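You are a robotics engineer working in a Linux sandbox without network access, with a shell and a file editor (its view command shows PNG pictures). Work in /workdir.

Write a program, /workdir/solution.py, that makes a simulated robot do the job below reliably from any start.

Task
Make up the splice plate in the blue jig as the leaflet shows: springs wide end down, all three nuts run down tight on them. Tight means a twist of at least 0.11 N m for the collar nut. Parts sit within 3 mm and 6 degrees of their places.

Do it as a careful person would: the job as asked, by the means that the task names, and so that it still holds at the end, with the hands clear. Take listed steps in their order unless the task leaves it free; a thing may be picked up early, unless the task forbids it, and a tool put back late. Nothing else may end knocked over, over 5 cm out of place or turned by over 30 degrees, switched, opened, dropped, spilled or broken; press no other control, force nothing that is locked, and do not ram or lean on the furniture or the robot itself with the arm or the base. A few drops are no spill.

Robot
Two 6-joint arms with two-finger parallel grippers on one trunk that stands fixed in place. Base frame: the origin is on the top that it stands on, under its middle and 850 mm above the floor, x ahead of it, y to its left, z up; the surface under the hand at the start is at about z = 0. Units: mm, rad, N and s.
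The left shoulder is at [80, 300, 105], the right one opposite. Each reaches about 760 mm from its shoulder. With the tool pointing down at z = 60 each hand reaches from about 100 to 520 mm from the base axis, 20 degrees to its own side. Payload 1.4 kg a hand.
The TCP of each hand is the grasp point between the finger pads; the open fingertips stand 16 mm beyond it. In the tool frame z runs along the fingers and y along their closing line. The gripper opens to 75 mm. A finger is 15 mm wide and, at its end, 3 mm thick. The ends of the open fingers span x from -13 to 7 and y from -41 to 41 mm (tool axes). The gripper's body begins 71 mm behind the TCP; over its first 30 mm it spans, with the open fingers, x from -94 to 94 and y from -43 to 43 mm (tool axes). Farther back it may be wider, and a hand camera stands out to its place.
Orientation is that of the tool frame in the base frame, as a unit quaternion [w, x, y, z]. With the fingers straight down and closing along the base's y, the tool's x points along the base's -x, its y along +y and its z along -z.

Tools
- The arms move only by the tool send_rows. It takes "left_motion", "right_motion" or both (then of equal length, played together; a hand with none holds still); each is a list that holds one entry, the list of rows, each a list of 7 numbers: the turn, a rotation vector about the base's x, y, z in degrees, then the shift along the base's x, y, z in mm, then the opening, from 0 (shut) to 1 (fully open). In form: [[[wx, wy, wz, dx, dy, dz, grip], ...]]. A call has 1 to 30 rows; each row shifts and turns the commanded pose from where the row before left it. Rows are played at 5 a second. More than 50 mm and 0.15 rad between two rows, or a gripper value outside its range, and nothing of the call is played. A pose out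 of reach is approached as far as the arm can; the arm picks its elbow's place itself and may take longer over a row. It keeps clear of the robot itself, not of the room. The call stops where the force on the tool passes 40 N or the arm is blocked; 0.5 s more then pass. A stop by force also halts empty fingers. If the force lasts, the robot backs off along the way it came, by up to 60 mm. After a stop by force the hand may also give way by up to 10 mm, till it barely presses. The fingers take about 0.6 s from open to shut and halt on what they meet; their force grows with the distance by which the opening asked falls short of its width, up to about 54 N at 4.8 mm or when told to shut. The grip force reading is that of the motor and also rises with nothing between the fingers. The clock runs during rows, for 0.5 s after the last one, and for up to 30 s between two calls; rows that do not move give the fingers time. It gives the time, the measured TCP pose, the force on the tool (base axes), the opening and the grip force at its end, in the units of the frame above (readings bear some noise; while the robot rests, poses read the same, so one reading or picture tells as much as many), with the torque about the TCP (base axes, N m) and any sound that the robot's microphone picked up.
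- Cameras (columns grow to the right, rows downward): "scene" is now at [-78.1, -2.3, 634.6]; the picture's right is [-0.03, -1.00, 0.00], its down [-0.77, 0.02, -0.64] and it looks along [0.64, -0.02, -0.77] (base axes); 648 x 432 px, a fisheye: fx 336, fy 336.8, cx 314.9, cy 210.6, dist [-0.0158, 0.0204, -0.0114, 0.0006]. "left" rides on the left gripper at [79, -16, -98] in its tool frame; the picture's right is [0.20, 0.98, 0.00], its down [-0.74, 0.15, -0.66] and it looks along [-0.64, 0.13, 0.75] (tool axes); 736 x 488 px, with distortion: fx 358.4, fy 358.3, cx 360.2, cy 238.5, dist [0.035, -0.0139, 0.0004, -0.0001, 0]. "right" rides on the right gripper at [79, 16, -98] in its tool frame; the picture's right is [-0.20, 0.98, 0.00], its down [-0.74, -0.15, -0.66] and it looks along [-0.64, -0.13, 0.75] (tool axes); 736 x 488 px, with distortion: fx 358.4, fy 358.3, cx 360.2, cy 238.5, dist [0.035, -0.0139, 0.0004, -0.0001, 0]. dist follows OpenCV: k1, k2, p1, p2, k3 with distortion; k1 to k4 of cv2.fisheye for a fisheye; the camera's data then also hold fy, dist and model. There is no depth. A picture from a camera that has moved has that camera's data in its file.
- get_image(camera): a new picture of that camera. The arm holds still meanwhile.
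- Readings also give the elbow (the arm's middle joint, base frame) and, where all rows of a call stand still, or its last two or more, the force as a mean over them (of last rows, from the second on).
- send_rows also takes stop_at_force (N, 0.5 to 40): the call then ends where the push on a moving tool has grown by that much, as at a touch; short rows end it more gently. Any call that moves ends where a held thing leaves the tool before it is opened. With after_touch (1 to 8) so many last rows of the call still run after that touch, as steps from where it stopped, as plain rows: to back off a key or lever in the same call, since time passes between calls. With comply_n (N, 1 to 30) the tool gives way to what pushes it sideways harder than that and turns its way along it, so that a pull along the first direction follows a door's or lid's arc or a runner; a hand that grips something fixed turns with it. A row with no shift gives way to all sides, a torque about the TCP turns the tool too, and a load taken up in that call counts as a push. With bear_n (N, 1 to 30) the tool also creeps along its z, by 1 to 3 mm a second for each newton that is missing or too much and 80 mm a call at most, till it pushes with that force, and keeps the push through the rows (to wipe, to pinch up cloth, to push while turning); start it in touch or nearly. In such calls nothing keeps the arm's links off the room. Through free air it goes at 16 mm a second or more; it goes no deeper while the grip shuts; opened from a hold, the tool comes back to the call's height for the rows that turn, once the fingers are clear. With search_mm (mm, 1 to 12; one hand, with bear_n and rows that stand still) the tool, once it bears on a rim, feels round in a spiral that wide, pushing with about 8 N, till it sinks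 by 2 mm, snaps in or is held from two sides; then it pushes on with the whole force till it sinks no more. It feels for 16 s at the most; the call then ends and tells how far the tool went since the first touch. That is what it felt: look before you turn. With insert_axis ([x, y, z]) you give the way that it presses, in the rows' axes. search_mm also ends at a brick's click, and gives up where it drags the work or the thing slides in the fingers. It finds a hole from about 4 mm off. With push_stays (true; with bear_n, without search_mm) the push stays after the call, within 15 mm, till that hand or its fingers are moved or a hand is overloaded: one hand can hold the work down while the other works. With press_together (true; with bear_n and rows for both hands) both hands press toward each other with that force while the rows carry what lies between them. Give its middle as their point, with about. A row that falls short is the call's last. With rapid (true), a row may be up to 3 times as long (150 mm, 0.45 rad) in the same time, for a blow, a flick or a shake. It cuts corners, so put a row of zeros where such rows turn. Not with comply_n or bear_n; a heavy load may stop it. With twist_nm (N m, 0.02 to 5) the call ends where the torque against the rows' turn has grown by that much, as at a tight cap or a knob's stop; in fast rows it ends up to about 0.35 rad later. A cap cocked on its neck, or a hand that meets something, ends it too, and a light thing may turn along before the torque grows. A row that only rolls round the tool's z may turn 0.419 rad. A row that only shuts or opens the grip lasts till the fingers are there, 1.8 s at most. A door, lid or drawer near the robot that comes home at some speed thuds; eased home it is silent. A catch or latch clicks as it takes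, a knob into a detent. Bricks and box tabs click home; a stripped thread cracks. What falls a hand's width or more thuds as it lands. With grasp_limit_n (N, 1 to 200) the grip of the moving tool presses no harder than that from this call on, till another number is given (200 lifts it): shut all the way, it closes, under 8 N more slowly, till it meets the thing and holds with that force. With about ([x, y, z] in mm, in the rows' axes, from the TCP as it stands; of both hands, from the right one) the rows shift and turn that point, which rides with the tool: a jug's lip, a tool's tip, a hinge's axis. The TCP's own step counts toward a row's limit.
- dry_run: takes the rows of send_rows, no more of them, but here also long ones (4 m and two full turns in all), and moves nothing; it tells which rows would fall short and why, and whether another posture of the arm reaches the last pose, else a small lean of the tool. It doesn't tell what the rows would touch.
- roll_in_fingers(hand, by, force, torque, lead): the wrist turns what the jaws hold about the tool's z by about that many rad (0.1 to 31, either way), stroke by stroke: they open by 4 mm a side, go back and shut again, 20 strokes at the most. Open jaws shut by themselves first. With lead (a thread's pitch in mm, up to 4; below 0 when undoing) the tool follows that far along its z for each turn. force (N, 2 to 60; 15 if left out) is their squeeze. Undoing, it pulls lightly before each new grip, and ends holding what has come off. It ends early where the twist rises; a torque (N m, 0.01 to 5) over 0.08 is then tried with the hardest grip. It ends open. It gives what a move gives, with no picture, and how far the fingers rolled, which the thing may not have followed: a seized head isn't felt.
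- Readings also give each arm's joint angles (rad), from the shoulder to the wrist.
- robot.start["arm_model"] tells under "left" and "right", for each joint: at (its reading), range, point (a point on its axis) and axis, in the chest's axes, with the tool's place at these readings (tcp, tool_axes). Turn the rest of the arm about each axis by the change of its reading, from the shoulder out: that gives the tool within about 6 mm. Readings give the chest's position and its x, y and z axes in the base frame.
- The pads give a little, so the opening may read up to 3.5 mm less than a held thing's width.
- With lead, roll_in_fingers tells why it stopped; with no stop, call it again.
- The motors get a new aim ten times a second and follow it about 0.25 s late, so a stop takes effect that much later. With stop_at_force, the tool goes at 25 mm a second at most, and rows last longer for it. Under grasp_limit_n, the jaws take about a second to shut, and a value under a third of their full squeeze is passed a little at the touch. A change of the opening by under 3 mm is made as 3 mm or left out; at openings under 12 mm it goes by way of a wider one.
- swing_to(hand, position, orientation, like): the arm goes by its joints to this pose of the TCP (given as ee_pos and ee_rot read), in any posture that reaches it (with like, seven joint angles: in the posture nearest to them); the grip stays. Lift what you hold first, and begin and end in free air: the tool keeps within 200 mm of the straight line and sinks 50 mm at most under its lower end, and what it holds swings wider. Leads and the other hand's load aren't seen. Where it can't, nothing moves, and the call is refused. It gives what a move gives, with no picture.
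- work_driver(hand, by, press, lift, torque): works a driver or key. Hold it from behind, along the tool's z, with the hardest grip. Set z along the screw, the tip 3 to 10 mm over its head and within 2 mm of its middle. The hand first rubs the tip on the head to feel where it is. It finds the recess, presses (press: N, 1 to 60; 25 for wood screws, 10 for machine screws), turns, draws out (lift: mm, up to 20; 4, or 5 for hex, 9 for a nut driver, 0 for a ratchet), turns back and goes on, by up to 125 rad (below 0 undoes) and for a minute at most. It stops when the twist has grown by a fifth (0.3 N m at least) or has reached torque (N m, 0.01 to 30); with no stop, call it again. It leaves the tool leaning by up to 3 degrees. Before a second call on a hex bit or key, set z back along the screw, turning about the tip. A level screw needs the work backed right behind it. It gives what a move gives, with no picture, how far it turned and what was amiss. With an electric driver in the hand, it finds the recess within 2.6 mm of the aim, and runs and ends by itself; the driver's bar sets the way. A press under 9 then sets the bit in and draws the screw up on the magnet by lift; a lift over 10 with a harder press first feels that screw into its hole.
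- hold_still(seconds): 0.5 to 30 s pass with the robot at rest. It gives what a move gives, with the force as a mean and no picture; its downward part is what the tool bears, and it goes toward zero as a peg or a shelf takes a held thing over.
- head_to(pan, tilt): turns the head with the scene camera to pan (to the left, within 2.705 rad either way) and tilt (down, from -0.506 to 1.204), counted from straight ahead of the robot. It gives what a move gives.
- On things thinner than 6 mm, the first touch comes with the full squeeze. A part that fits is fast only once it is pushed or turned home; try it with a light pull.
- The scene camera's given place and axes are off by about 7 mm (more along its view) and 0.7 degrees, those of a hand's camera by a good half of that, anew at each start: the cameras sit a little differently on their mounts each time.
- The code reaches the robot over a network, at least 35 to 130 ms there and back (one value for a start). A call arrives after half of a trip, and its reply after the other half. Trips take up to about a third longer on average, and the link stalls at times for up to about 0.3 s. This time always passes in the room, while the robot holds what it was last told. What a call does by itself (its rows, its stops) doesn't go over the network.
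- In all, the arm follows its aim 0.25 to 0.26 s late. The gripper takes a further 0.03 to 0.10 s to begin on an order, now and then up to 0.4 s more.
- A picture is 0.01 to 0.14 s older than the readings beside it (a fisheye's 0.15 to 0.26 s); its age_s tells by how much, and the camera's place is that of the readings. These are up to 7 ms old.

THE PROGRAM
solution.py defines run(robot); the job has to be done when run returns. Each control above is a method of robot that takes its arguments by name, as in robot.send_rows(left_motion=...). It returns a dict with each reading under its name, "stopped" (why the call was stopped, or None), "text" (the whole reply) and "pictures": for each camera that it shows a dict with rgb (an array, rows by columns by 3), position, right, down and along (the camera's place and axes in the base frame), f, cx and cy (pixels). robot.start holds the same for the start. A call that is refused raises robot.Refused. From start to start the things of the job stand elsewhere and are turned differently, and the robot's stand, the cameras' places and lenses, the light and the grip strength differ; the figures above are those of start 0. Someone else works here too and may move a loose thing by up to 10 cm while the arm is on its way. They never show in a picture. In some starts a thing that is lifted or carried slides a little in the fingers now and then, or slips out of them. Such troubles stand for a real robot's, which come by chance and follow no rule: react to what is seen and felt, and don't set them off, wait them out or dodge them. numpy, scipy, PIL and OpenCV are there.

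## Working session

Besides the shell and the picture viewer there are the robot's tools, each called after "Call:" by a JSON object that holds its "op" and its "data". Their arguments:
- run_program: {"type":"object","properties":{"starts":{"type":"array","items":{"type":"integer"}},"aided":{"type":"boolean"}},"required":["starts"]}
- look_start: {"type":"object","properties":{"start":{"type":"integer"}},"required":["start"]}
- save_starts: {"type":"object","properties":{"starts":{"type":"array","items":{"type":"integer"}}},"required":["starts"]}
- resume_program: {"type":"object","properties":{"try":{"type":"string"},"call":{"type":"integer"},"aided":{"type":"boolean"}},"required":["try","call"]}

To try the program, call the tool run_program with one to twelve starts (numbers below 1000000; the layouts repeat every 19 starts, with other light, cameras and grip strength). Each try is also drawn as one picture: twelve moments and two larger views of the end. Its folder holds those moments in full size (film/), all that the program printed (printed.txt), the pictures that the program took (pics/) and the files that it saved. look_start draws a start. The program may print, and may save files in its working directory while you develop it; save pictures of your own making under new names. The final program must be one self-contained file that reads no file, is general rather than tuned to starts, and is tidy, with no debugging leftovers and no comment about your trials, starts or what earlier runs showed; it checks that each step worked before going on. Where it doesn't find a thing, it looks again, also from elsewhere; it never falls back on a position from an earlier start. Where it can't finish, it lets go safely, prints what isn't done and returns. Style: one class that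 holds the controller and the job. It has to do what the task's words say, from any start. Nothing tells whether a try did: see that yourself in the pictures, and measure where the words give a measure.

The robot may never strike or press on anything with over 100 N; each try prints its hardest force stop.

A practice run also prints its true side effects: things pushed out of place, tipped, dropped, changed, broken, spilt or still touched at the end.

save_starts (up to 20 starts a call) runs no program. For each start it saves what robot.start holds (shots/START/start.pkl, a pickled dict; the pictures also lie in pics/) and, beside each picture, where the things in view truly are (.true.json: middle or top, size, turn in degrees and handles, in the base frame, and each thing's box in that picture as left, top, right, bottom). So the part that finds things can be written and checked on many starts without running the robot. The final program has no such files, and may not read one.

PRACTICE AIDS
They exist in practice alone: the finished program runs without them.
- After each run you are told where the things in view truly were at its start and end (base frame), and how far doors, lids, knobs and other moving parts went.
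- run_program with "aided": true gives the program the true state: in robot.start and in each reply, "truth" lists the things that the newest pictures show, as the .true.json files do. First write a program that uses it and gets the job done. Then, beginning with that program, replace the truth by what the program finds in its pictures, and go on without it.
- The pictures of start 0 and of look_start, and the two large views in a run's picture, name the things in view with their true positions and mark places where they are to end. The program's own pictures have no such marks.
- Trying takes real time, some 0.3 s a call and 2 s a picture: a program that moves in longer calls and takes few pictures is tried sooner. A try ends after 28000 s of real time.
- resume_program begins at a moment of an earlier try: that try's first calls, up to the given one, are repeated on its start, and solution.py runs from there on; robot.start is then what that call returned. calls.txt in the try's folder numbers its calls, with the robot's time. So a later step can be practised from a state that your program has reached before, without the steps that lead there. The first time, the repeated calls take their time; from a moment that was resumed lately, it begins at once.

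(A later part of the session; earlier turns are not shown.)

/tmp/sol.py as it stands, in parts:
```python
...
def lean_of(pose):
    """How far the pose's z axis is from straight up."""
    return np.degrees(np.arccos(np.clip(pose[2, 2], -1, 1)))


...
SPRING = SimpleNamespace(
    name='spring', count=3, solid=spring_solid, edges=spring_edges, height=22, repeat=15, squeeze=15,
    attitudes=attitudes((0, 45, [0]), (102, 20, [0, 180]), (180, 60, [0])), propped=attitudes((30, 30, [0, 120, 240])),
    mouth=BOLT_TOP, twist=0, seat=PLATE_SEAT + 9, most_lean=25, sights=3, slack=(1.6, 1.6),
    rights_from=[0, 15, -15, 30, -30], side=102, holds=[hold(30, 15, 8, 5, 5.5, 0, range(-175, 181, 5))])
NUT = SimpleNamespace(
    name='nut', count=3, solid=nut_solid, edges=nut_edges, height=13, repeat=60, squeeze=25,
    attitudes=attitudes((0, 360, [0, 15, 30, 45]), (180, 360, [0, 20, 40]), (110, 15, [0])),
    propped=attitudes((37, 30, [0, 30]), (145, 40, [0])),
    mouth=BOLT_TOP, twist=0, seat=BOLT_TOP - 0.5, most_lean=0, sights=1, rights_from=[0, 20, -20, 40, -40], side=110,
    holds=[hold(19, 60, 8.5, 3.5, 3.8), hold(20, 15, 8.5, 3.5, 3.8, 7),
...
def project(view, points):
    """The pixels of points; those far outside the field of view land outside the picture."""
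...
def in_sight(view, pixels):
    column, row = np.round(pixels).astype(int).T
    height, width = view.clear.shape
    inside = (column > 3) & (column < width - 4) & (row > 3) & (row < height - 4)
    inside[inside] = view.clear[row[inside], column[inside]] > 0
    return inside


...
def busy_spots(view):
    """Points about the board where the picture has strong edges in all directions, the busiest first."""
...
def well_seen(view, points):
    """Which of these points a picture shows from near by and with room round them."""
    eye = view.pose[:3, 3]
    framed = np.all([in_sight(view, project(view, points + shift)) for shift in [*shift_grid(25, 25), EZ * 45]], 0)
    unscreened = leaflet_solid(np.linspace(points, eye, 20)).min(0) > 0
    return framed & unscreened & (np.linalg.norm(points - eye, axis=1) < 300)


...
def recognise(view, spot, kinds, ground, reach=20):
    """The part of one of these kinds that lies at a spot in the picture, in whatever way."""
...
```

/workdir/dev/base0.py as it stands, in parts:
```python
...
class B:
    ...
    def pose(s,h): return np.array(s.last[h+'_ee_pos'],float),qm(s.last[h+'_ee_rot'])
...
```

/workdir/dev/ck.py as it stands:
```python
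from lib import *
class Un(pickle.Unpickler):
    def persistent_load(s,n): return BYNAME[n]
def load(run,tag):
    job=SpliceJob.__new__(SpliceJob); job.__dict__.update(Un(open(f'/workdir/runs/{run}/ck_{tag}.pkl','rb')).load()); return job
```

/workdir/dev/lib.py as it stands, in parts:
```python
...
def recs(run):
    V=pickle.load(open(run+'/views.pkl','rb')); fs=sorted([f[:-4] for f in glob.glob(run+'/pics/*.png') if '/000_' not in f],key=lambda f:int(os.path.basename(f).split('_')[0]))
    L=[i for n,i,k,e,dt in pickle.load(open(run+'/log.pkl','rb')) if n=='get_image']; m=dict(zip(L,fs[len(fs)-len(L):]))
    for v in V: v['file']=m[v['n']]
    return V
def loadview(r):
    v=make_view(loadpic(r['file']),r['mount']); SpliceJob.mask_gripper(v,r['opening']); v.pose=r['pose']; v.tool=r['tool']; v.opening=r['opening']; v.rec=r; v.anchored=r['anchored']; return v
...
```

```bash
cd /workdir/dev; cat tr.py; cat show.py | head -40; grep -n "LOOKOUTS" -A4 ../src/50_job.py | head -40; grep -v DRY ../runs/024_start170/dev.txt | head -30 | cut -c1-200
```

```text
# tr.py run side name n0 n1 : truth of nearest thing of that name to the tool, per call, in read tool frame too
import pickle,sys,numpy as np
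from scipy.spatial.transform import Rotation as Ro
np.set_printoptions(linewidth=200,suppress=True,precision=1)
run,side,nm,a,b=sys.argv[1],{'l':'left','r':'right'}[sys.argv[2]],sys.argv[3],int(sys.argv[4]),int(sys.argv[5])
for name,n,k,e,_ in pickle.load(open(f'/workdir/runs/{run}/log.pkl','rb')):
    if a<=n<=b and side+'_ee_pos' in e:
        p=np.array(e[side+'_ee_pos']); q=e[side+'_ee_rot']; R=Ro.from_quat([*q[1:],q[0]]).as_matrix()
        T=[t for t in e.get('truth',[]) if nm in t['name'] and 'tilt' in t]; t=min(T,key=lambda t:np.linalg.norm(t['centre']-p)) if T else None
        yaw=np.degrees(np.arctan2(-R[1,0],-R[0,0]))
        print(n,'%.0f'%e['time_s'],p,'yaw %.0f'%yaw,'F',np.array(e[side+'_wrist_force']),'w',e[side+'_width'],t and ('| %s tilt %s yaw %.0f rel %s %.0f'%(np.array(t['centre']).astype(int),t['tilt'],t['yaw'],(t['centre']-p)@R,(t['yaw']-yaw+180)%360-180)),e['stopped'] or '')
# show.py run n n ... : pictures of calls n with what the program believed (fixtures cyan, things red)
from lib import *
import argparse
a=argparse.ArgumentParser(); a.add_argument('run'); a.add_argument('n',nargs='+',type=int); a.add_argument('-z',action='store_true'); a.add_argument('-s',type=float,default=.66); a.add_argument('-c',type=int,default=3); a.add_argument('-p',action='store_true'); a=a.parse_args()
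V={r['n']:r for r in recs('/workdir/runs/'+a.run)}; ims=[]
for n in a.n:
    r=V[n]; v=loadview(r)
    E=[board_edges(),jig_edges(v.pose[:3,3])]+[part_edges(v,BYNAME[k],p) for k,p in r['fitted']+r.get('loose',[])]
    if r['held']: E.append(part_edges(v,BYNAME[r['held'][0]],r['tool']@r['held'][1]))
    E=np.vstack(E)[:0 if a.p else None]
    if a.z:
        c=project(v,apply(r['tool'],[0,0,30])); im=overlay(v,E,box=[c[0]-120,c[1]-140,c[0]+120,c[1]+100],size=int(736*a.s))
    else: im=overlay(v,E,k=a.s,box=[0,0,736,488])
    cv2.putText(im,str(n),(3,13),0,.45,(0,255,255),1); ims.append(im)
mont(ims,cols=min(a.c,len(ims)))
27:        self.unseen, self.tried, self.touch_ups, self.reviewed = dict.fromkeys(SWINGS, LOOKOUTS), [], Counter(), set()
28-
29-    # ------------------------------------------------------------------ readings and calibration
30-
31-    def read_pose(self, arm):
  14 t24 calibrated left True
  22 t42 calibrated right True
  22 t42 search {} ['bolt', 'plate', 'washer', 'spring', 'nut']
  25 t50  note 0.72 plate [  0.1 292.9  27. ] lean 0.3 yaw 90 | true [  0. 293.  27.] tilt 0 yaw -90.0
  25 t50  note 0.61 bolt [-87.7 198.4  38. ] lean 0.0 yaw 109 | true [-88. 198.  38.] tilt 0 yaw -71.0
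  27 t57  note 0.59 bolt [143.8 234.7  38.3] lean 1.1 yaw -3 | true [144. 235.  38.] tilt 0 yaw 177.0
  33 t70  note 0.54 bolt [ 66.5 -41.   38.2] lean 0.8 yaw 46 | true [ 66. -41.  38.] tilt 0 yaw 46.0
  33 t70  note 0.79 nut [  34.2 -173.3   18.7] lean 0.7 yaw 6 | true [  34. -173.   19.] tilt 0 yaw 127.0
  38 t94  note 0.70 spring [  82.  -252.    23.1] lean 0.7 yaw -171 | true [  83. -252.   23.] tilt 0 yaw -149.0
  38 t94  note 0.75 spring [  72.7 -310.9   22.9] lean 0.0 yaw 52 | true [  73. -311.   23.] tilt 0 yaw 28.0
  38 t94  note 0.80 washer [   0.6 -319.4   22.5] lean 0.1 yaw 30 | true [   0. -320.   23.] tilt 0 yaw -90.0
  38 t94  note 0.64 washer [   0.3 -254.2   22.8] lean 1.1 yaw -6 | true [   0. -255.   23.] tilt 0 yaw -90.0
  38 t94  note 0.76 washer [   0.4 -385.    22.5] lean 0.0 yaw -15 | true [   0. -385.   23.] tilt 0 yaw -90.0
  38 t94  note 0.47 spring [  76.4 -439.4   13.8] lean 102.1 yaw -29 | true [  74. -438.   17.] tilt 29 yaw 97.0
  40 t107  note 0.72 nut [ 127.5 -331.1   18.5] lean 0.0 yaw 106 | true [ 127. -331.   19.] tilt 0 yaw -73.0
  42 t114  note 0.58 spring [  75.6 -437.5   16.5] lean 28.5 yaw 121 | true [  74. -438.   17.] tilt 29 yaw 97.0
  42 t114  note 0.58 spring [ 216.6 -460.2   11. ] lean 0.6 yaw 173 | true [  74. -438.   17.] tilt 29 yaw 97.0
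  58 t162  note 0.55 bolt [ 66.3 -41.1  38.3] lean 1.1 yaw 45 | true [ 66. -41.  38.] tilt 0 yaw 46.0
 116 t319 searched; missing ['nut']
CHECKPOINT bolt100 117
 117 t320 ATTEMPT bolt 100.0 cpu 113
 121 t320  plan bolt 100.0 ('left', 'lean', -40, 'lvl', 27, 'bite', 8, 'open', 30.5, 'give', 0.0, 'relay')
 123 t328  locate 0.66 bolt [143.9 234.9  38.1] lean 0.2 yaw -5 | true [144. 235.  38.] tilt 0 yaw 177.0
 125 t331  locate 0.66 bolt [143.8 233.9  37.8] lean 0.3 yaw 172 | true [144. 235.  38.] tilt 0 yaw 177.0
 133 t338  adv 8 short -0.0 miss [ 0.7 -0.4  0.5] F [1.4, 1.8, -0.4]
 134 t339  width 10.7
 136 t341  load 0.59 d [-0.  0. -1.  1.  0. -2.] bolt [145.1 235.4  63.7] lean 0.5 yaw 174 | true [145. 236.  64.] tilt 0 yaw 177.0 jump [ 0.3 -0.7 -1.2]
 138 t347  load 0.63 d [ 1.  0.  0.  1.  1. -1.] bolt [-63.1 297.1  82.3] lean 6.1 yaw 62 | true [-63. 298.  82.] tilt 7 yaw 62.0 jump [ 1.5 -0.8 -0.7]
 151 t358  adv 13 short 11.4 miss [-1.1  0.4 12. ] F [-1.0, -0.7, -1.7]
 154 t363  let go bolt [-67.2 300.4  38.1] lean 0.6 yaw 58 | true [-67. 301.  38.] tilt 0 yaw 59.0
```

```bash
cd /workdir; cat src/20_shapes.py src/35_recognise.py
```

```text
# --------------------------------------------------------------------------------------- shapes
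# An edge list has a row for each point on an edge: its place and the edge's direction there.
# A solid is a function that tells how far points lie outside a body (below zero inside it).

def polyline(corners, spacing, closed=False):
    corners = np.array(corners, float)
    rows = []
    for start, end in zip(corners, np.roll(corners, -1, 0) if closed else corners[1:]):
        count = max(1, round(np.linalg.norm(end - start) / spacing))
        along = (np.arange(count)[:, None] + 0.5) / count
        rows.append(np.c_[start + along * (end - start), np.tile(unit(end - start), (count, 1))])
    return np.vstack(rows)


def rectangle(x, y, half_x, half_y, z, spacing):
    """A level rectangle, anticlockwise seen from above."""
    return polyline([(x + i * half_x, y + j * half_y, z) for i, j in ((-1, -1), (1, -1), (1, 1), (-1, 1))],
                    spacing, closed=True)


def circle(radius, z, count):
    angle = np.arange(count) * 2 * np.pi / count
    cos, sin, zero = np.cos(angle), np.sin(angle), np.zeros(count)
    return np.c_[radius * cos, radius * sin, zero + z, -sin, cos, zero]


def flanks(radius, bottom, top, eye, spacing=2.0):
    """The two lines that bound an upright cylinder as seen from the eye."""
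    angles = np.arctan2(eye[1], eye[0]) + np.array([-1, 1]) * np.arccos(min(1, radius / (np.hypot(*eye[:2]) + 1e-6)))
    return np.vstack([polyline([(radius * np.cos(angle), radius * np.sin(angle), z) for z in (bottom, top)], spacing)
                      for angle in angles])


def placed(pose, edges):
    return np.c_[apply(pose, edges[:, :3]), edges[:, 3:] @ pose[:3, :3].T]


def box(points, half_x, half_y, bottom, top, x=0.0, y=0.0):
    return np.maximum(np.maximum(np.abs(points[..., 0] - x) - half_x, np.abs(points[..., 1] - y) - half_y),
                      np.maximum(bottom - points[..., 2], points[..., 2] - top))


def tube(points, outer, inner, bottom, top):
    radius = np.hypot(points[..., 0], points[..., 1])
    return np.maximum(np.maximum(radius - outer, inner - radius),
                      np.maximum(bottom - points[..., 2], points[..., 2] - top))


def unhidden(edges, eye, solid, depth):
    """The edges whose line of sight to the eye does not pass through a solid within depth."""
    path = edges[:, None, :3] + np.geomspace(0.8, depth, 22)[:, None] * unit(eye - edges[:, :3])[:, None]
    return edges[solid(path).min(1) > -0.25]


# The fixtures.

BOARD_TOP, JIG_TOP, FRAME_TOP, POCKET_FLOOR, PITCH = 12.0, 27.8, 36.0, 26.0, 100.0
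BOLT_TOP, PLATE_SEAT = POCKET_FLOOR + 52, 37.0
BOARD_X, BOARD_Y = (-100.0, 290.0), 425.0
POCKETS = (PITCH, 0.0, -PITCH)
STRIP_TOP, BLOCK_TOP, BATTEN_TOP = 18.0, 21.0, 24.0
GROUND_HEIGHTS = (0.0, BOARD_TOP, STRIP_TOP, BLOCK_TOP, POCKET_FLOOR + 1, BATTEN_TOP + 6, FRAME_TOP, PLATE_SEAT + 6)
# The wooden blocks, battens and strips that are fixed to the board: x, y, half sizes and top.
RESTS = ([(0, y, 24, 10, BLOCK_TOP) for y in (-255, -320, -385)] + [(0, y, 34, 6, BATTEN_TOP) for y in (233, 353)]
         + [(x, 320, 3, 90, STRIP_TOP) for x in (90.5, 109.5)])
# The rounded edges of the steel frames and of the jig's base show this far from their tops and bottoms.
BEVEL, ROUNDING = 1.1, 2.7
LEAFLET_FOOT, LEAFLET_BACK, LEAFLET_SIDE, LEAFLET_TOP, LEAFLET_SLOPE = 96.0, 290.0, 210.0, 277.0, 0.506


def leaflet_solid(points):
    """The leaflet: a tent that is open at its sides, a little way into which things may reach."""
    x, y, z = np.moveaxis(points, -1, 0)
    front = (LEAFLET_FOOT + LEAFLET_SLOPE * (z - BOARD_TOP) - x) / np.hypot(1, LEAFLET_SLOPE)
    hollow = np.min([np.abs(y) - LEAFLET_SIDE + 30, -front - 6, LEAFLET_BACK - 65 - x], 0)
    return np.max([np.abs(y) - LEAFLET_SIDE, z - LEAFLET_TOP, x - LEAFLET_BACK, front, hollow], 0)


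def jig_solid(points):
    frames = [np.maximum(box(points, 20, 30, 0, FRAME_TOP, y=y), -box(points, 7, 18, POCKET_FLOOR, 99, y=y))
              for y in POCKETS]
    return np.min([box(points, 35.4, 135, 0, POCKET_FLOOR + 1), *frames], 0)


def board_solid(points):
    return np.minimum(points[..., 2], box(points, np.ptp(BOARD_X) / 2, BOARD_Y, -99, BOARD_TOP, np.mean(BOARD_X)))


def about_board(points):
    """The space over and round the board in which loose parts are looked for."""
    return box(points, np.ptp(BOARD_X) / 2 + 50, BOARD_Y + 90, -999, 999, np.mean(BOARD_X) - 28)


def clutter_solid(points):
    """The rest of the bench, where tools and spare parts lie; beside the leaflet it begins farther out."""
    free = np.minimum(about_board(points), box(points, 108, 615, -999, 999, 203))
    return np.maximum(-free, points[..., 2] - 105)


def rests_solid(points):
    return np.min([box(points, half_x, half_y, 0, top, x, y) for x, y, half_x, half_y, top in RESTS], 0)


def fixtures_solid(points):
    return np.min([board_solid(points), rests_solid(points), jig_solid(points)], 0)


def board_edges():
    edges = rectangle(np.mean(BOARD_X), 0, np.ptp(BOARD_X) / 2 - 0.4, BOARD_Y - 0.4, BOARD_TOP - 0.3, 7)
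    return edges[(edges[:, 0] < BOARD_X[1] - 1) | (np.abs(edges[:, 1]) > LEAFLET_SIDE + 40)]


def facing(edges, eye):
    """Which edges of an anticlockwise outline have the eye on their outer side."""
    return (np.cross(edges[:, 3:], EZ) * (eye - edges[:, :3])).sum(1) > 0


def blue_edges(eye):
    """The borders of the jig's blue as seen from the eye, with the blue to their left."""
    rim = rectangle(0, 0, 36, 135, JIG_TOP - ROUNDING, 5)
    rim[facing(rim, eye), 2] = BOARD_TOP + ROUNDING
    frames = np.vstack([rectangle(0, y, 20.1, 30, FRAME_TOP - BEVEL, 3) for y in POCKETS])
    frames[:, 3:] *= -1
    return np.vstack([rim, frames])


def jig_edges(eye):
    shoulder = rectangle(0, 0, 35.4, 135, JIG_TOP - BEVEL, 5)
    inner = [rectangle(0, y, *size) for y in POCKETS
             for size in ((7.95, 18.9, FRAME_TOP - BEVEL, 3), (20.1, 30, JIG_TOP - BEVEL, 6))]
    return np.vstack([blue_edges(eye), shoulder[facing(shoulder, eye)], *inner])


def fixture_edges():
    """All that the board, the jig and the leaflet's open sides show by themselves."""
    edges = [board_edges(), jig_edges(EZ)] + [rectangle(0, 0, 36, 135, BOARD_TOP + z, 6) for z in (0, ROUNDING)]
    edges += [rectangle(*rest[:4], z, 4) for rest in RESTS for z in (BOARD_TOP, rest[4])]
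    edges += [rectangle(0, y, 6.4, 17.4, z, 3) for y in POCKETS for z in (POCKET_FLOOR, FRAME_TOP - 4)]
    edges += [placed(pose_of((x, y + aside, 0)), circle(3, FRAME_TOP, 8))
              for x, y, aside in product((-14.5, 14.5), POCKETS, (-24, 24))]
    edges += [polyline([(LEAFLET_FOOT + 60 * LEAFLET_SLOPE, y, BOARD_TOP + 60), (LEAFLET_FOOT, y, BOARD_TOP),
                        (LEAFLET_BACK, y, BOARD_TOP)], 4) for y in (-LEAFLET_SIDE, LEAFLET_SIDE)]
    return np.vstack(edges)


# The hand, in the tool frame.

FINGER_Z = np.array([-60.0, -48.0, -30.0, -11.0, 0.0, 15.0, 16.0])
FINGER_OUTER = np.array([24.0, 23.5, 16.1, 8.1, 5.95, 3.3, 3.1])
FINGER_INNER = 3.9 * (16 - FINGER_Z) / 68 - 0.4
FINGER_FAR = np.array([-70.0, -62.0, -46.5, -29.9, -20.3, -4.1, -3.0])
FINGER_NEAR, FINGER_TIP, FULL_OPENING = 7.0, 17.5, 75.0


def finger_edges(opening):
    """The edges of both fingers that their own camera sees."""
    edges, tip = [], FINGER_Z[-1]
    for side in (-1, 1):
        inner, outer = side * (opening / 2 + FINGER_INNER), side * (opening / 2 + FINGER_OUTER)
        near = np.full(len(FINGER_Z), FINGER_NEAR)
        edges += [polyline(np.c_[near, outer, FINGER_Z][1:6], 2.5),
                  polyline(np.c_[near, inner, FINGER_Z][[1, 5]], 3),
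                  polyline(np.c_[FINGER_FAR, inner, FINGER_Z][[3, 4, 6]], 2.5),
                  polyline([(FINGER_FAR[-1], inner[-1], tip), (FINGER_NEAR - 2, inner[-1], tip)], 1.5),
                  polyline([(FINGER_NEAR, inner[-1], tip), (FINGER_NEAR, outer[-1], tip)], 1.5)]
    return np.vstack(edges)


def finger_corners(opening, side):
    """One finger's four long edges, each as a row of points."""
    return np.array([np.c_[x, side * (opening / 2 + y), FINGER_Z]
                     for x in (np.full(len(FINGER_Z), FINGER_NEAR), FINGER_FAR) for y in (FINGER_INNER, FINGER_OUTER)])


def finger_solid(points, opening):
    x, y, z = np.moveaxis(points, -1, 0)
    far, inner, outer = (np.interp(z, FINGER_Z, line) for line in (FINGER_FAR, FINGER_INNER, FINGER_OUTER))
    side = np.abs(y) - opening / 2
    return np.max([z - FINGER_Z[-1], x - FINGER_NEAR, far - x, inner - side, side - outer], 0)


def hand_solid(points, opening):
    return np.min([finger_solid(points, opening), box(points, 52, 43, -200, -64, -42),
                   box(points, 26, 38, -125, -73, 70), box(points, 52, opening / 2 + 26, -80, -58, -42)], 0)


@lru_cache(None)
def hand_points(opening):
    """Points on the fingers, the gripper's body and its camera, to keep them off things."""
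    def block(*ranges):
        return np.stack(np.meshgrid(*[np.linspace(*limits) for limits in ranges]), -1).reshape(-1, 3)

    fingers = []
    for z in (FINGER_TIP, 9, 0, -11, -22, -34, -46, -60):
        far, inner, outer = (np.interp(z, FINGER_Z, line) for line in (FINGER_FAR, FINGER_INNER, FINGER_OUTER))
        across = block((far, FINGER_NEAR, 2 + int((FINGER_NEAR - far) / 13)), (inner, outer, 2), (z, z, 1))
        fingers += [(across + [0, opening / 2, 0]) * [1, side, 1] for side in (-1, 1)]
    return np.vstack(fingers + [block((-94, 10, 7), (-43, 43, 6), (-100, -62, 2)),
                                block((45, 96, 4), (-38, 38, 5), (-125, -73, 2)),
                                block((-78, -8, 2), (-35, 35, 2), (-200, -135, 3))])


def busy_spots(view):
    """Points about the board where the picture has strong edges in all directions, the busiest first."""
    strong = np.clip((np.linalg.norm(view.grain, axis=2) - 0.45) / 0.3, 0, 1) * view.clear
    grain = view.grain * strong[..., None]
    busy = (cv2.GaussianBlur(np.linalg.norm(grain, axis=2), (0, 0), 11)
            - np.linalg.norm(cv2.GaussianBlur(grain, (0, 0), 11), axis=2))
    peaks = np.argwhere((busy > 0.1) & (busy == cv2.dilate(busy, np.ones((31, 31)))))
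    spots = [back_project(view, peak[::-1], 20.0) for peak in sorted(peaks, key=lambda peak: -busy[tuple(peak)])]
    eye = view.pose[:3, 3]
    return [spot for spot in spots if np.linalg.norm(spot - eye) < 350 and about_board(spot) < 0
            and spot[0] < BOARD_X[1] and leaflet_solid(np.linspace(spot, eye, 20)).min() > 0]


def well_seen(view, points):
    """Which of these points a picture shows from near by and with room round them."""
    eye = view.pose[:3, 3]
    framed = np.all([in_sight(view, project(view, points + shift)) for shift in [*shift_grid(25, 25), EZ * 45]], 0)
    unscreened = leaflet_solid(np.linspace(points, eye, 20)).min(0) > 0
    return framed & unscreened & (np.linalg.norm(points - eye, axis=1) < 300)


def hull_mask(view, things):
    """The part of a picture that these things take up."""
    mask = np.zeros_like(view.clear)
    for thing in things:
        cv2.fillConvexPoly(mask, cv2.convexHull(project(view, points_on(thing)).round().astype(np.int32)), 1)
    return mask


def hushed(view, edges, things):
    """A view in which these known edges and things count for nothing."""
    edges, _, normals = trace(view, edges)
    ends = [project(view, edges[:, :3] + along * edges[:, 3:]).round().astype(int).tolist() for along in (-2, 2)]
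    explained = cv2.dilate(hull_mask(view, things), np.ones((7, 7), np.uint8)).astype(np.float32)
    sectors = np.round(np.arctan2(normals[:, 1], normals[:, 0]) * 8 / np.pi) % 8
    for sector in np.unique(sectors):
        band = np.zeros_like(view.clear)
        for index in np.flatnonzero(sectors == sector):
            cv2.line(band, ends[0][index], ends[1][index], 1, 6)
        alike = unit(view.grain) @ [np.cos(sector * np.pi / 4), np.sin(sector * np.pi / 4)]
        explained = np.maximum(explained, band * np.clip((alike - 0.4) / 0.4, 0, 1))
    grain = (view.grain * (1 - explained[..., None])).astype(np.float32)
    return altered(view, grain=grain, soft_grain=cv2.GaussianBlur(grain, (0, 0), 1.0))


def resting(eye, kind, rotation, spot, height):
    """The pose of a part that lies at this height, with its middle where the eye sees the spot."""
    pose = pose_of((0, 0, 0), rotation)
    pose[2, 3] = height - lowest(kind, pose)
    centre, ray = middle(kind, pose), spot - eye
    return shifted(pose, spot + ray * (centre[2] - spot[2]) / ray[2] - centre)


def refined(view, kind, pose, sigmas, screen=None, axes=np.eye(3)):
    """A part fitted to the picture from a near pose, with how well it matches (1 at best)."""
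    centre = pose_of(EZ * kind.height / 2)

    def edges_of(_view, centred):
        return part_edges(view, kind, centred @ inverse(centre), screen)

    prior, stiffness = pose @ centre, spread(*sigmas, axes=axes)
    pose = fit_pose([view], edges_of, prior, prior, stiffness)
    match = np.mean(support(view, edges_of(view, pose)))
    # A picture tells the distance only by the size, which blur falsifies: lean on the prior for it.
    ray = pose[:3, 3] - view.pose[:3, 3]
    pull = stiffness[:3, :3] @ ray
    pose = shifted(pose, ray * (pull @ (prior - pose)[:3, 3]) / (pull @ ray + 1 / SIZE_DOUBT ** 2))
    return SimpleNamespace(kind=kind, pose=pose @ inverse(centre), match=match, eye=view.pose[:3, 3], failures=0)


def matches(view, kind, poses, shifts, screen=None):
    """Each pose at the one of these shifts that suits the picture best, the best first."""
    found = [(match, shifted(pose, shift)) for pose in poses
             for match, shift in best_shifts(view, part_edges(view, kind, pose, screen), shifts, view.soft_grain)]
    return [pose for _, pose in sorted(found, key=lambda item: -item[0])]


def best_of(things):
    return max(things, key=lambda thing: thing.match, default=NOTHING)


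def merged(sights):
    """The best of several sights of a part, moved to where they agree; each tells little along its line of sight."""
    best = best_of(sights)
    good = [sight for sight in sights if sight.match > max(FAINT, best.match - 0.2)]
    if len(good) > 2:
        median = np.median([sight.pose[:2, 3] for sight in good], 0)
        good = [sight for sight in good if np.linalg.norm(sight.pose[:2, 3] - median) < 3] or good
    if good:
        rays = [unit((sight.pose[:3, 3] - sight.eye)[:2]) for sight in good]
        weights = [np.eye(2) - 0.92 * np.outer(ray, ray) for ray in rays]
        best.pose[:2, 3] = np.linalg.solve(sum(weights), sum(w @ sight.pose[:2, 3] for w, sight in zip(weights, good)))
    return best


def best_fit(view, kind, poses, shifts, sigmas, screen=None, axes=np.eye(3)):
    """The best fit of a part near one of these poses, shifted by one of these shifts."""
    return best_of(refined(view, kind, pose, sigmas, screen, axes)
                   for pose in matches(view, kind, poses, shifts, screen)[:3])


def shown_share(view, thing, screen):
    """How much of a thing's outline is in the picture, and hidden neither by the hand nor by a screen."""
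    shown = trace(view, part_edges(view, thing.kind, thing.pose, screen))[0]
    return len(shown) / len(part_edges(view, thing.kind, thing.pose))


def is_bare_board(view, thing):
    """Whether the picture shows mostly the green board where a thing should be."""
    return cv2.mean(greenness(view), hull_mask(view, [thing]))[0] > 0.62


def is_feigned(view, thing, place):
    """Whether a part that seems to be at a place owes its match only to the pocket or to the parts below it."""
    if thing.kind is BOLT:
        pocket = shift_grid(12, 3, [EY]) + [0, place, FRAME_TOP - 2]
        return sample(blueness(view), project(view, pocket)[None]).mean() > 0.15
    if thing.kind is SPRING:
        wire = placed(thing.pose, polyline(spring_wire(np.linspace(0.8, 4.1, 120)), 3))
        in_front = (wire[:, :2] - thing.pose[:2, 3]) @ unit((thing.eye - thing.pose[:3, 3])[:2]) > -2
        return support(altered(view, grain=view.soft_grain), wire[in_front])[0] < 0.35
    if thing.kind is NUT:
        edges = part_edges(view, NUT, thing.pose)
        return support(view, edges[edges[:, 2] > thing.pose[2, 3] + 3])[0] < 0.44
    return False


def can_rest(kind, pose, height, ground):
    """Whether the ground has this height under a part, and leaves room for it."""
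    foot = np.r_[middle(kind, pose)[:2], height - 1]
    around = foot + shift_grid(9, 3)
    surface = (ground(around) < 0) & (ground(around + EZ * 3) > 0)
    return (surface.any() and (ground(foot + shift_grid(6, 6)) < 0).any()
            and ground(apply(pose, skin(kind.edges))).min() > -6.5)


def fits_on(view, kind, roughs, heights, ground, weight):
    """A part fitted from rough poses, set on each of the heights where it can rest; its match is weighted."""
    for rough, height in product(roughs, heights):
        pose = resting(view.pose[:3, 3], kind, rough[:3, :3], middle(kind, rough), height)
        if can_rest(kind, pose, height, ground):
            tilt = 0.5 if lean_of(pose) % 180 == 0 else 8 if weight == PROPPED else 3
            thing = refined(view, kind, pose, (3, 3, tilt / 4 + 0.7, tilt, tilt, 15))
            thing.pose = resting(thing.eye, kind, thing.pose[:3, :3], middle(kind, thing.pose), height)
            thing.match, thing.weight, thing.rough, thing.height = thing.match * weight, weight, rough, height
            points = points_on(thing)
            propped = ground(points[points[:, 2] > height + 6]).min(initial=99) < 5.5
            if ground(points).min() > -6.5 and (propped or weight != PROPPED):
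                yield thing


def polished(view, thing, ground):
    """A fitted part after a finer search round it."""
    kind, owns = thing.kind, (0, 90, 180, 270) if thing.kind is SPRING else (0, 30) if thing.kind is NUT else [0]
    poses = [resting(thing.eye, kind, turn(EZ, yaw) @ thing.rough[:3, :3] @ turn(EZ, own), middle(kind, thing.pose),
                     thing.height) for yaw, own in product((-30, -15, -6, 0, 6, 15, 30), owns)]
    roughs = matches(view, kind, poses, shift_grid(6, 0.8))[:3]
    return best_of([thing, *fits_on(view, kind, roughs, [thing.height], ground, thing.weight)])


def recognise(view, spot, kinds, ground, reach=20):
    """The part of one of these kinds that lies at a spot in the picture, in whatever way."""
    around = spot * [1, 1, 0] + shift_grid(36, 9)
    uneven = any(np.ptp(np.sign(ground(around + EZ * (height + 2)))) for height in GROUND_HEIGHTS)
    families = ([(kind, kind.attitudes[0], 1.0) for kind in kinds]
                + [(kind, family, FALLEN) for kind in kinds for family in kind.attitudes[1:]]
                + [(kind, family, PROPPED) for kind in kinds for family in kind.propped if uneven])
    found = []
    for kind, rotations, weight in families:
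        if weight == 1 or best_of(found).match < 0.72:
            poses = [resting(view.pose[:3, 3], kind, rotation, spot, BOARD_TOP) for rotation in rotations]
            roughs = matches(view, kind, poses, shift_grid(reach + kind.height / 2.5, 1.5))[:2]
            found.append(best_of(fits_on(view, kind, roughs, GROUND_HEIGHTS, ground, weight)))
    least = max(0.2, best_of(found).match - 0.2)
    found = sorted((thing for thing in found if thing.match > least), key=lambda thing: -thing.match)[:5]
    found = [polished(view, thing, ground) for thing in found if not is_bare_board(view, thing)]
    # Of fits that match about as well, the one that accounts for more of the picture's edges is right.
    strong = np.clip((np.linalg.norm(view.grain, axis=2) - 0.45) / 0.3, 0, 1) * view.clear
    covered = [strong[hull_mask(view, [thing]) > 0].sum() + 1 for thing in found]
    merits = [thing.match + 0.3 * cover / max(covered) for thing, cover in zip(found, covered)]
    return found[np.argmax(merits)] if found else NOTHING


def find_plate(view):
    """The plate where it lies level in a picture."""
    found = []
    for height in (BATTEN_TOP, STRIP_TOP, BOARD_TOP, FRAME_TOP):
        match, pose = plate_in(view, height)
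        if match > 0.35:
            poses = [nudged(pose, np.r_[0, 0, 0, 0, 0, yaw]) for yaw in (-3, 0, 3)]
            plate = best_fit(view, PLATE, poses, shift_grid(13, 1), (3, 3, 1, 0.7, 0.7, 15))
            if plate.kind and abs(fixtures_solid(apply(plate.pose, PLATE_UNDERSIDE)).min()) < 3:
                found.append(plate)
    return best_of(found)
```

```bash
cd /workdir/dev; export OMP_NUM_THREADS=1 OPENBLAS_NUM_THREADS=1; python - <<'E'
from ck import *
for tag in ('bolt100','spring100','spring-100','nut100','nut-100'):
    j=load('024_start170',tag)
    print(tag,[(t.kind.name,np.round(t.pose[:3,3]).tolist(),round(t.match,2),t.failures,round(lean_of(t.pose))) for t in j.loose])
E
cat ../src/25_parts.py | sed -n 90,200p; sed -n 1,60p ../src/50_job.py
```

```text
bolt100 [('plate', [0.0, 293.0, 24.0], np.float64(0.72), 0, 0), ('bolt', [-88.0, 198.0, 12.0], np.float64(0.61), 0, 0), ('bolt', [144.0, 235.0, 12.0], np.float64(0.59), 0, 1), ('nut', [34.0, -173.0, 12.0], np.float64(0.79), 0, 1), ('spring', [82.0, -252.0, 12.0], np.float64(0.7), 0, 1), ('spring', [73.0, -311.0, 12.0], np.float64(0.75), 0, 0), ('washer', [1.0, -319.0, 21.0], np.float64(0.8), 0, 0), ('washer', [0.0, -254.0, 21.0], np.float64(0.64), 0, 1), ('washer', [0.0, -385.0, 21.0], np.float64(0.76), 0, 0), ('nut', [127.0, -331.0, 12.0], np.float64(0.72), 0, 0), ('spring', [76.0, -432.0, 7.0], np.float64(0.58), 0, 29), ('spring', [217.0, -460.0, 0.0], np.float64(0.58), 0, 1), ('bolt', [67.0, -41.0, 12.0], np.float64(0.55), 0, 1)]
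spring100 [('nut', [34.0, -173.0, 12.0], np.float64(0.79), 0, 1), ('spring', [82.0, -252.0, 12.0], np.float64(0.7), 0, 1), ('spring', [73.0, -311.0, 12.0], np.float64(0.75), 0, 0), ('nut', [127.0, -331.0, 12.0], np.float64(0.72), 0, 0), ('spring', [76.0, -432.0, 7.0], np.float64(0.58), 0, 29), ('spring', [217.0, -460.0, 0.0], np.float64(0.58), 0, 1)]
spring-100 [('nut', [34.0, -173.0, 12.0], np.float64(0.79), 0, 1), ('nut', [127.0, -331.0, 12.0], np.float64(0.72), 0, 0), ('spring', [76.0, -432.0, 7.0], np.float64(0.58), 0, 29), ('spring', [217.0, -460.0, 0.0], np.float64(0.58), 0, 1)]
nut100 [('nut', [34.0, -173.0, 12.0], np.float64(0.79), 0, 1), ('nut', [127.0, -331.0, 12.0], np.float64(0.72), 0, 0), ('spring', [217.0, -460.0, 0.0], np.float64(0.58), 0, 1)]
nut-100 [('spring', [217.0, -460.0, 0.0], np.float64(0.58), 0, 1)]
# - is set in with the width of its first hold, and with the tool leaning by most_lean at most;
# - is measured there in that many sights, and set right if it lies more than slack (x, y) beside its place;
# - comes to stand when let go at one of the tilts rights_from, and lies on its side at the tilt side.

BOLT = SimpleNamespace(
    name='bolt', count=3, solid=bolt_solid, edges=bolt_edges, height=52, repeat=180, squeeze=50,
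    attitudes=attitudes((0, 360, range(0, 180, 12)), (90, 12, [0]), (104, 15, [90])),
    propped=attitudes((72, 20, [0]), (108, 20, [0]), (22, 30, [90])),
    mouth=FRAME_TOP, twist=4, seat=POCKET_FLOOR, most_lean=0, sights=1, slack=(1.7, 1.7), rights_from=[0], side=90,
    holds=[hold(11.5, 15, 27, 8, 10, 0, range(-100, 101, 5)),
           hold(11.5, 15, 41, 6, 20, 4, [*range(-135, -5, 5), *range(10, 151, 5)])])
PLATE = SimpleNamespace(
    name='plate', count=1, solid=plate_solid, edges=plate_edges, height=6, repeat=180, squeeze=200, attitudes=[],
    mouth=BOLT_TOP, twist=0.7, seat=PLATE_SEAT, most_lean=30, sights=3, slack=(2.4, 1.8), rights_from=[],
    holds=[hold(48, 180, 3, 6, 8), hold(48, 180, 3, 2.7, 2.7, 6)])
WASHER = SimpleNamespace(
    name='washer', count=3, solid=washer_solid, edges=washer_edges, height=3, repeat=15, squeeze=20,
    attitudes=attitudes((0, 360, [0])), propped=attitudes((22, 40, [0])),
    mouth=BOLT_TOP, twist=0, seat=PLATE_SEAT + 6, most_lean=25, sights=2, slack=(1.8, 1.8),
    rights_from=[0], side=None, holds=[hold(36, 15, 1.5, 4, 6), hold(36, 15, 1.5, 1.2, 1.2, 6)])
SPRING = SimpleNamespace(
    name='spring', count=3, solid=spring_solid, edges=spring_edges, height=22, repeat=15, squeeze=15,
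    attitudes=attitudes((0, 45, [0]), (102, 20, [0, 180]), (180, 60, [0])), propped=attitudes((30, 30, [0, 120, 240])),
    mouth=BOLT_TOP, twist=0, seat=PLATE_SEAT + 9, most_lean=25, sights=3, slack=(1.6, 1.6),
    rights_from=[0, 15, -15, 30, -30], side=102, holds=[hold(30, 15, 8, 5, 5.5, 0, range(-175, 181, 5))])
NUT = SimpleNamespace(
    name='nut', count=3, solid=nut_solid, edges=nut_edges, height=13, repeat=60, squeeze=25,
    attitudes=attitudes((0, 360, [0, 15, 30, 45]), (180, 360, [0, 20, 40]), (110, 15, [0])),
    propped=attitudes((37, 30, [0, 30]), (145, 40, [0])),
    mouth=BOLT_TOP, twist=0, seat=BOLT_TOP - 0.5, most_lean=0, sights=1, rights_from=[0, 20, -20, 40, -40], side=110,
    holds=[hold(19, 60, 8.5, 3.5, 3.8), hold(20, 15, 8.5, 3.5, 3.8, 7),
           hold(26, 30, 0.5, 3.5, 7, 0, [*range(-175, -55, 5), *range(60, 181, 5)])])
PLATE_UNDERSIDE = np.array(list(product(range(-120, 121, 4), range(-20, 21, 5), [0])))
PARTS, RINGS = (BOLT, PLATE, WASHER, SPRING, NUT), (WASHER, SPRING)
STEPS = [(kind, place) for kind in PARTS for place in (POCKETS if kind.count > 1 else [0.0])]
NOTHING = SimpleNamespace(kind=None, match=0.0)
TRACE, FAINT, FAIR, SURE = 0.26, 0.33, 0.45, 0.55
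THREAD_LEAD, NUT_DOWN, TIGHT = 1.75, SPRING.seat + SPRING.height, 0.18


@lru_cache(None)
def outermost(edges_of):
    """The points on a part's edges as seen from two sides."""
    return np.vstack([edges_of(EX * 999)[:, :3], edges_of(EY * 999)[:, :3]])


@lru_cache(None)
def skin(edges_of):
    """A sparse set of points on a part."""
    points = outermost(edges_of)
    return points[np.unique(np.round(points / 5), axis=0, return_index=True)[1]]


def points_on(thing):
    return apply(thing.pose, skin(thing.kind.edges))


def altered(record, **changes):
    return SimpleNamespace(**{**vars(record), **changes})


def without(things, one):
    return [thing for thing in things if thing is not one]


def middle(kind, pose):
    return apply(pose, EZ * kind.height / 2)


def clash(thing, other):
    """Whether two things that were seen cannot both be there."""
    if PLATE in (thing.kind, other.kind):
        return thing.kind is other.kind
    return np.linalg.norm(middle(thing.kind, thing.pose) - middle(other.kind, other.pose)) < 21


def on_jig(thing):
    return jig_solid(np.r_[middle(thing.kind, thing.pose)[:2], BOARD_TOP]) < 0


def entry_height(kind):
    """The height of a part's underside below which its pocket or bolt holds it."""
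    return max(kind.mouth - 4, kind.seat + 4.5)


def has_entered(thing, place):
    x, y, z = thing.pose[:3, 3]
    return lean_of(thing.pose) < 6 and np.hypot(x, y - place) < 7 and z < entry_height(thing.kind)


def is_down(thing, place):
    """Whether a part other than a nut lies on its seat."""
    return thing.kind is not NUT and has_entered(thing, place) and thing.pose[2, 3] < thing.kind.seat + 3


def sits(thing, place, leeway):
    """Whether a part lies on the middle of its seat."""
    offset = thing.pose[:2, 3] - (0, place)
    return is_down(thing, place) and np.linalg.norm(offset / np.add(thing.kind.slack, leeway)) < 1


def promising(thing):
    """Whether a thing that was seen is worth going on with, rather than looking for another."""
    return thing.failures < (6 if thing.match > SURE else 3)


def lowest(kind, pose):
    """The height of a part's lowest point."""
    return apply(pose, outermost(kind.edges))[:, 2].min()



# ------------------------------------------------------------------------------------------ job

# After so many seconds no further attempt is begun.
PATIENCE = 3800.0


class SpliceJob:
    """Drives both arms through the leaflet's steps, checking each with the hand cameras."""

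    def __init__(self, robot):
        self.robot = robot
        self.troubles = (RuntimeError, ValueError, cv2.error, robot.Refused)
        self.reading = robot.start
        self.stand = np.eye(4)
        self.state = np.zeros(3 + 2 * len(ERROR_SIGMAS))
        self.covariance = np.diag(np.r_[12.0, 12.0, 2.0, ERROR_SIGMAS, ERROR_SIGMAS] ** 2)
        self.arms = []
        for index, side in enumerate(('left', 'right')):
            first = 3 + index * len(ERROR_SIGMAS)
            arm = SimpleNamespace(side=side, base=np.array(robot.start['arm_model'][side]['point'][0][:2]),
                                  errors=slice(first, first + len(ERROR_SIGMAS)), trim=np.eye(4), grip=1.0,
                                  calibrated=False, held=None, parked=False, last_view=pose_of(EZ * 999))
            arm.mount = inverse(self.read_pose(arm)) @ camera_pose(robot.start['pictures'][side])
            self.arms.append(arm)
        self.loose, self.fitted, self.vacated, self.lost_at, self.turning = [], [], [], {}, None
        self.unseen, self.tried, self.touch_ups, self.reviewed = dict.fromkeys(SWINGS, LOOKOUTS), [], Counter(), set()

    # ------------------------------------------------------------------ readings and calibration

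    def read_pose(self, arm):
        w, x, y, z = self.reading[f'{arm.side}_ee_rot']
        return pose_of(self.reading[f'{arm.side}_ee_pos'], Rotation.from_quat([x, y, z, w]).as_matrix())

    def opening(self, arm):
        return self.reading[f'{arm.side}_width']

    def footing(self, state):
        """The robot's base frame within the jig's frame."""
        return pose_of((*state[:2], 0), spin(2, np.radians(state[2]))) @ self.stand

    def modelled(self, arm, joints, state):
        errors = state[arm.errors]
        true = tool_pose(arm.base, joints + joint_errors(joints, errors))
        return self.footing(state) @ true @ pose_of(errors[10:])

    def tool(self, arm):
        """Where the tool truly is."""
        return arm.trim @ self.modelled(arm, joints_for(arm.base, self.read_pose(arm)), self.state)

    def joints_at(self, arm, pose):
        """The joint readings at which the tool truly has this pose."""
        errors = self.state[arm.errors]
        true = joints_for(arm.base, inverse(arm.trim @ self.footing(self.state)) @ pose @ pose_of(-errors[10:]))
        return true - joint_errors(true - joint_errors(true, errors), errors)

    def look(self, arm):
        """Takes a picture with the hand's camera and corrects the arm's model by what is fixed in it."""
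        picture = self.robot.get_image(camera=arm.side)['pictures'][arm.side]
        arm.trim = np.eye(4)
```

```bash
cd /workdir/dev; export OMP_NUM_THREADS=1 OPENBLAS_NUM_THREADS=1; python show.py 024_start170 42 38 -s 1 -c 2
```

```text
(no output)
```

View /workdir/v/a.png

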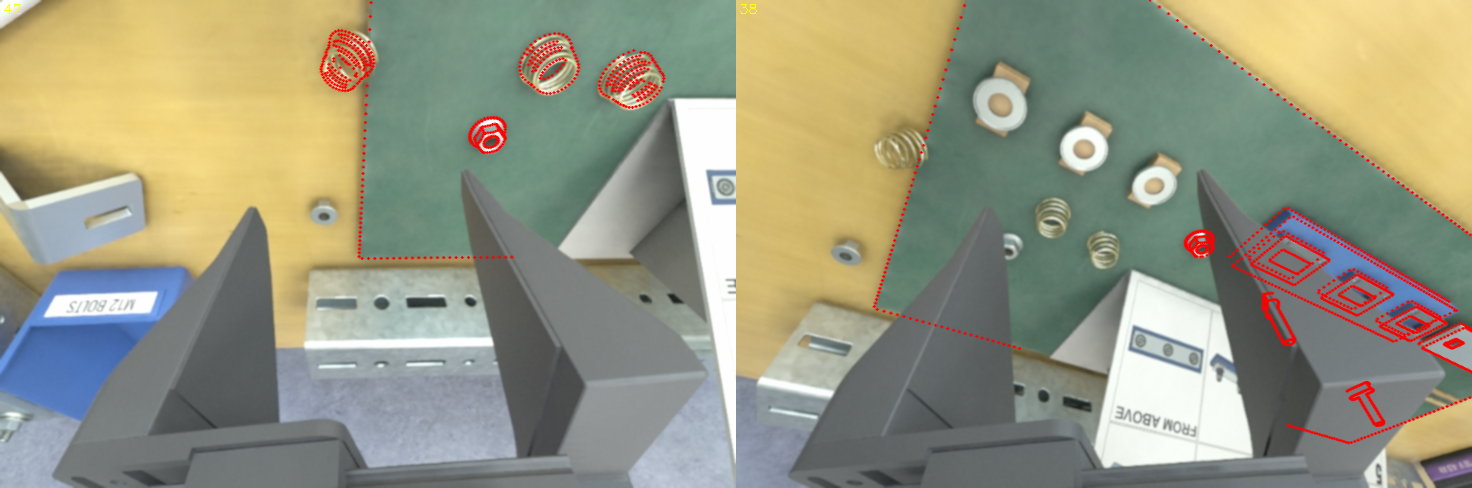

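```bash
cd /workdir/dev; export OMP_NUM_THREADS=1 OPENBLAS_NUM_THREADS=1; cat sub.py; cat replay.py | head -50; python - <<'E'
from ck import *
j=load('024_start170','nut-100')
spot=np.array([219,-460,7.])
for r in recs('/workdir/runs/024_start170'):
    if r['n'] in range(30,120) or r['n'] in range(950,1130):
        v=loadview(r)
        if well_seen(v,spot[None])[0] or (in_sight(v,project(v,spot[None]))[0] and np.linalg.norm(v.pose[:3,3]-spot)<350):
            a=recognise(v,spot,[NUT],j.ground); b=recognise(v,spot,[SPRING],j.ground)
            print(r['n'],round(np.linalg.norm(v.pose[:3,3]-spot)),'nut %.2f'%a.match,a.kind and (np.round(a.pose[:3,3]),round(lean_of(a.pose))),'spring %.2f'%b.match, 'busy',[np.round(s) for s in busy_spots(v) if np.linalg.norm((s-spot)[:2])<30])
E
```

```text
import re
def sub(f,a,b):
    f='/workdir/src/'+f; s=open(f).read(); assert s.count(a)==1,(f,a,s.count(a)); open(f,'w').write(s.replace(a,b))
def func(f,name,text,indent='    '):
    """replaces a whole function/method (with its decorator)"""
    f='/workdir/src/'+f; s=open(f).read()
    m=re.search(r'^(%s@\w+.*\n)?%sdef %s\(.*?(?=^\n+%s(def |@|# -)|^\n\n\S|\Z)'%(indent,indent,name,indent),s,flags=re.S|re.M) if False else None
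    L=s.split('\n'); i=[k for k,l in enumerate(L) if l.startswith(f'{indent}def {name}(')]; assert len(i)==1,(f,name); i=i[0]; j=i+1
    while j<len(L) and (not L[j].strip() or L[j].startswith(indent+' ')): j+=1
    while not L[j-1].strip(): j-=1
    if L[i-1].startswith(indent+'@'): i-=1
    new=text.strip('\n').split('\n') if text else []
    if not text: j+=1 if indent else 2
    open(f,'w').write('\n'.join(L[:i]+new+L[j:]))
# pseudo replay of an unaided run: poses from the pictures' own camera data
from lib import *
def pics(run):
    out={}
    for f in glob.glob(f'/workdir/runs/{run}/pics/*.png'):
        b=os.path.basename(f)[:-4]; n,s=b.split('_')[:2]
        if s!='scene' and int(n): out[int(n)]=(s,f[:-4])
    return dict(sorted(out.items()))
class Rep:
    Refused=KeyError
    def __init__(s,run):
        s.run=run; s.P=pics(run); s.start=pickle.load(open('/workdir/shots/0/start.pkl','rb'))
        s.nom={}
        for side in('left','right'):
            s.nom[side]=inverse(pose_of(s.start[side+'_ee_pos'],qm(s.start[side+'_ee_rot'])))@camera_pose(s.start['pictures'][side])
        s.job=j=SpliceJob(s); j.stand=pose_of(-jig_of(run)); j.reading=dict(s.start)
        for arm in j.arms:
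            first=[loadpic(f'/workdir/runs/{run}/pics/000_{arm.side}')]+[loadpic(f) for n,(sd,f) in s.P.items() if sd==arm.side][:1]
            j.calibrate_mount(arm,first)
    def get_image(s,camera): return {'pictures':{camera:s.pic}}
    def look(s,n,width=75):
        side,f=s.P[n]; s.pic=loadpic(f); j=s.job; arm=j.arms[side=='right']
        T=camera_pose(s.pic)@inverse(s.nom[side]); x,y,z,w=Rotation.from_matrix(T[:3,:3]).as_quat()
        j.reading[side+'_ee_pos']=T[:3,3]; j.reading[side+'_ee_rot']=[w,x,y,z]; j.reading[side+'_width']=width
        v=j.look(arm); arm.calibrated=arm.calibrated or v.anchored; v.n=n; return v
    def warm(s,upto):
        for n in s.P:
            if n<upto: s.look(n)
    def fit(s,*kinds):
        for kind,place in STEPS:
            if any(kind is k for k in kinds) and not s.job.fitted_at(kind,place): s.job.fitted.append(SimpleNamespace(kind=kind,place=place,pose=pose_of((0,place,kind.seat),turn(EZ,90)),match=1))
def tile(v,kind,pose,label,size=240,screen=None,dots=True):
    e=part_edges(v,kind,pose,screen); uv=project(v,placed(pose,kind.edges(EZ*999))[:,:3]); c=(uv.min(0)+uv.max(0))/2; r=(uv.max(0)-uv.min(0)).max()/2+18
    im=overlay(v,e if dots else e[:0],box=np.r_[c-r,c+r],size=size); im=cv2.resize(im,(size,size)); cv2.putText(im,label,(2,14),0,.45,(0,255,255),1); return im
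def grid(T,cols=6,f='/workdir/v/a.png'):
    while len(T)%cols: T.append(T[0]*0)
    cv2.imwrite(f,np.vstack([np.hstack(T[i:i+cols]) for i in range(0,len(T),cols)]))
42 347 nut 0.68 (array([ 219., -460.,   13.]), 179) spring 0.58 busy [array([ 205., -461.,   20.])]
44 300 nut 0.67 (array([ 219., -460.,   13.]), 180) spring 0.55 busy [array([ 219., -450.,   20.]), array([ 210., -464.,   20.])]
105 310 nut 0.71 (array([ 219., -460.,   13.]), 179) spring 0.57 busy [array([ 211., -464.,   20.])]
113 263 nut 0.71 (array([ 220., -460.,   13.]), 180) spring 0.53 busy [array([ 215., -465.,   20.])]
971 349 nut 0.67 (array([ 219., -460.,   13.]), 179) spring 0.55 busy [array([ 205., -461.,   20.])]
973 301 nut 0.69 (array([ 218., -459.,   13.]), 108) spring 0.54 busy [array([ 210., -465.,   20.]), array([ 219., -450.,   20.])]
1037 311 nut 0.72 (array([ 220., -460.,   13.]), 179) spring 0.60 busy [array([ 210., -464.,   20.])]
1047 265 nut 0.73 (array([ 220., -460.,   13.]), 180) spring 0.51 busy [array([ 214., -466.,   20.])]
1049 271 nut 0.66 (array([ 220., -460.,   13.]), 179) spring 0.45 busy [array([ 209., -465.,   20.]), array([ 220., -450.,   20.])]
1070 314 nut 0.66 (array([ 218., -460.,   13.]), 108) spring 0.62 busy [array([ 208., -455.,   20.]), array([ 216., -470.,   20.])]
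```

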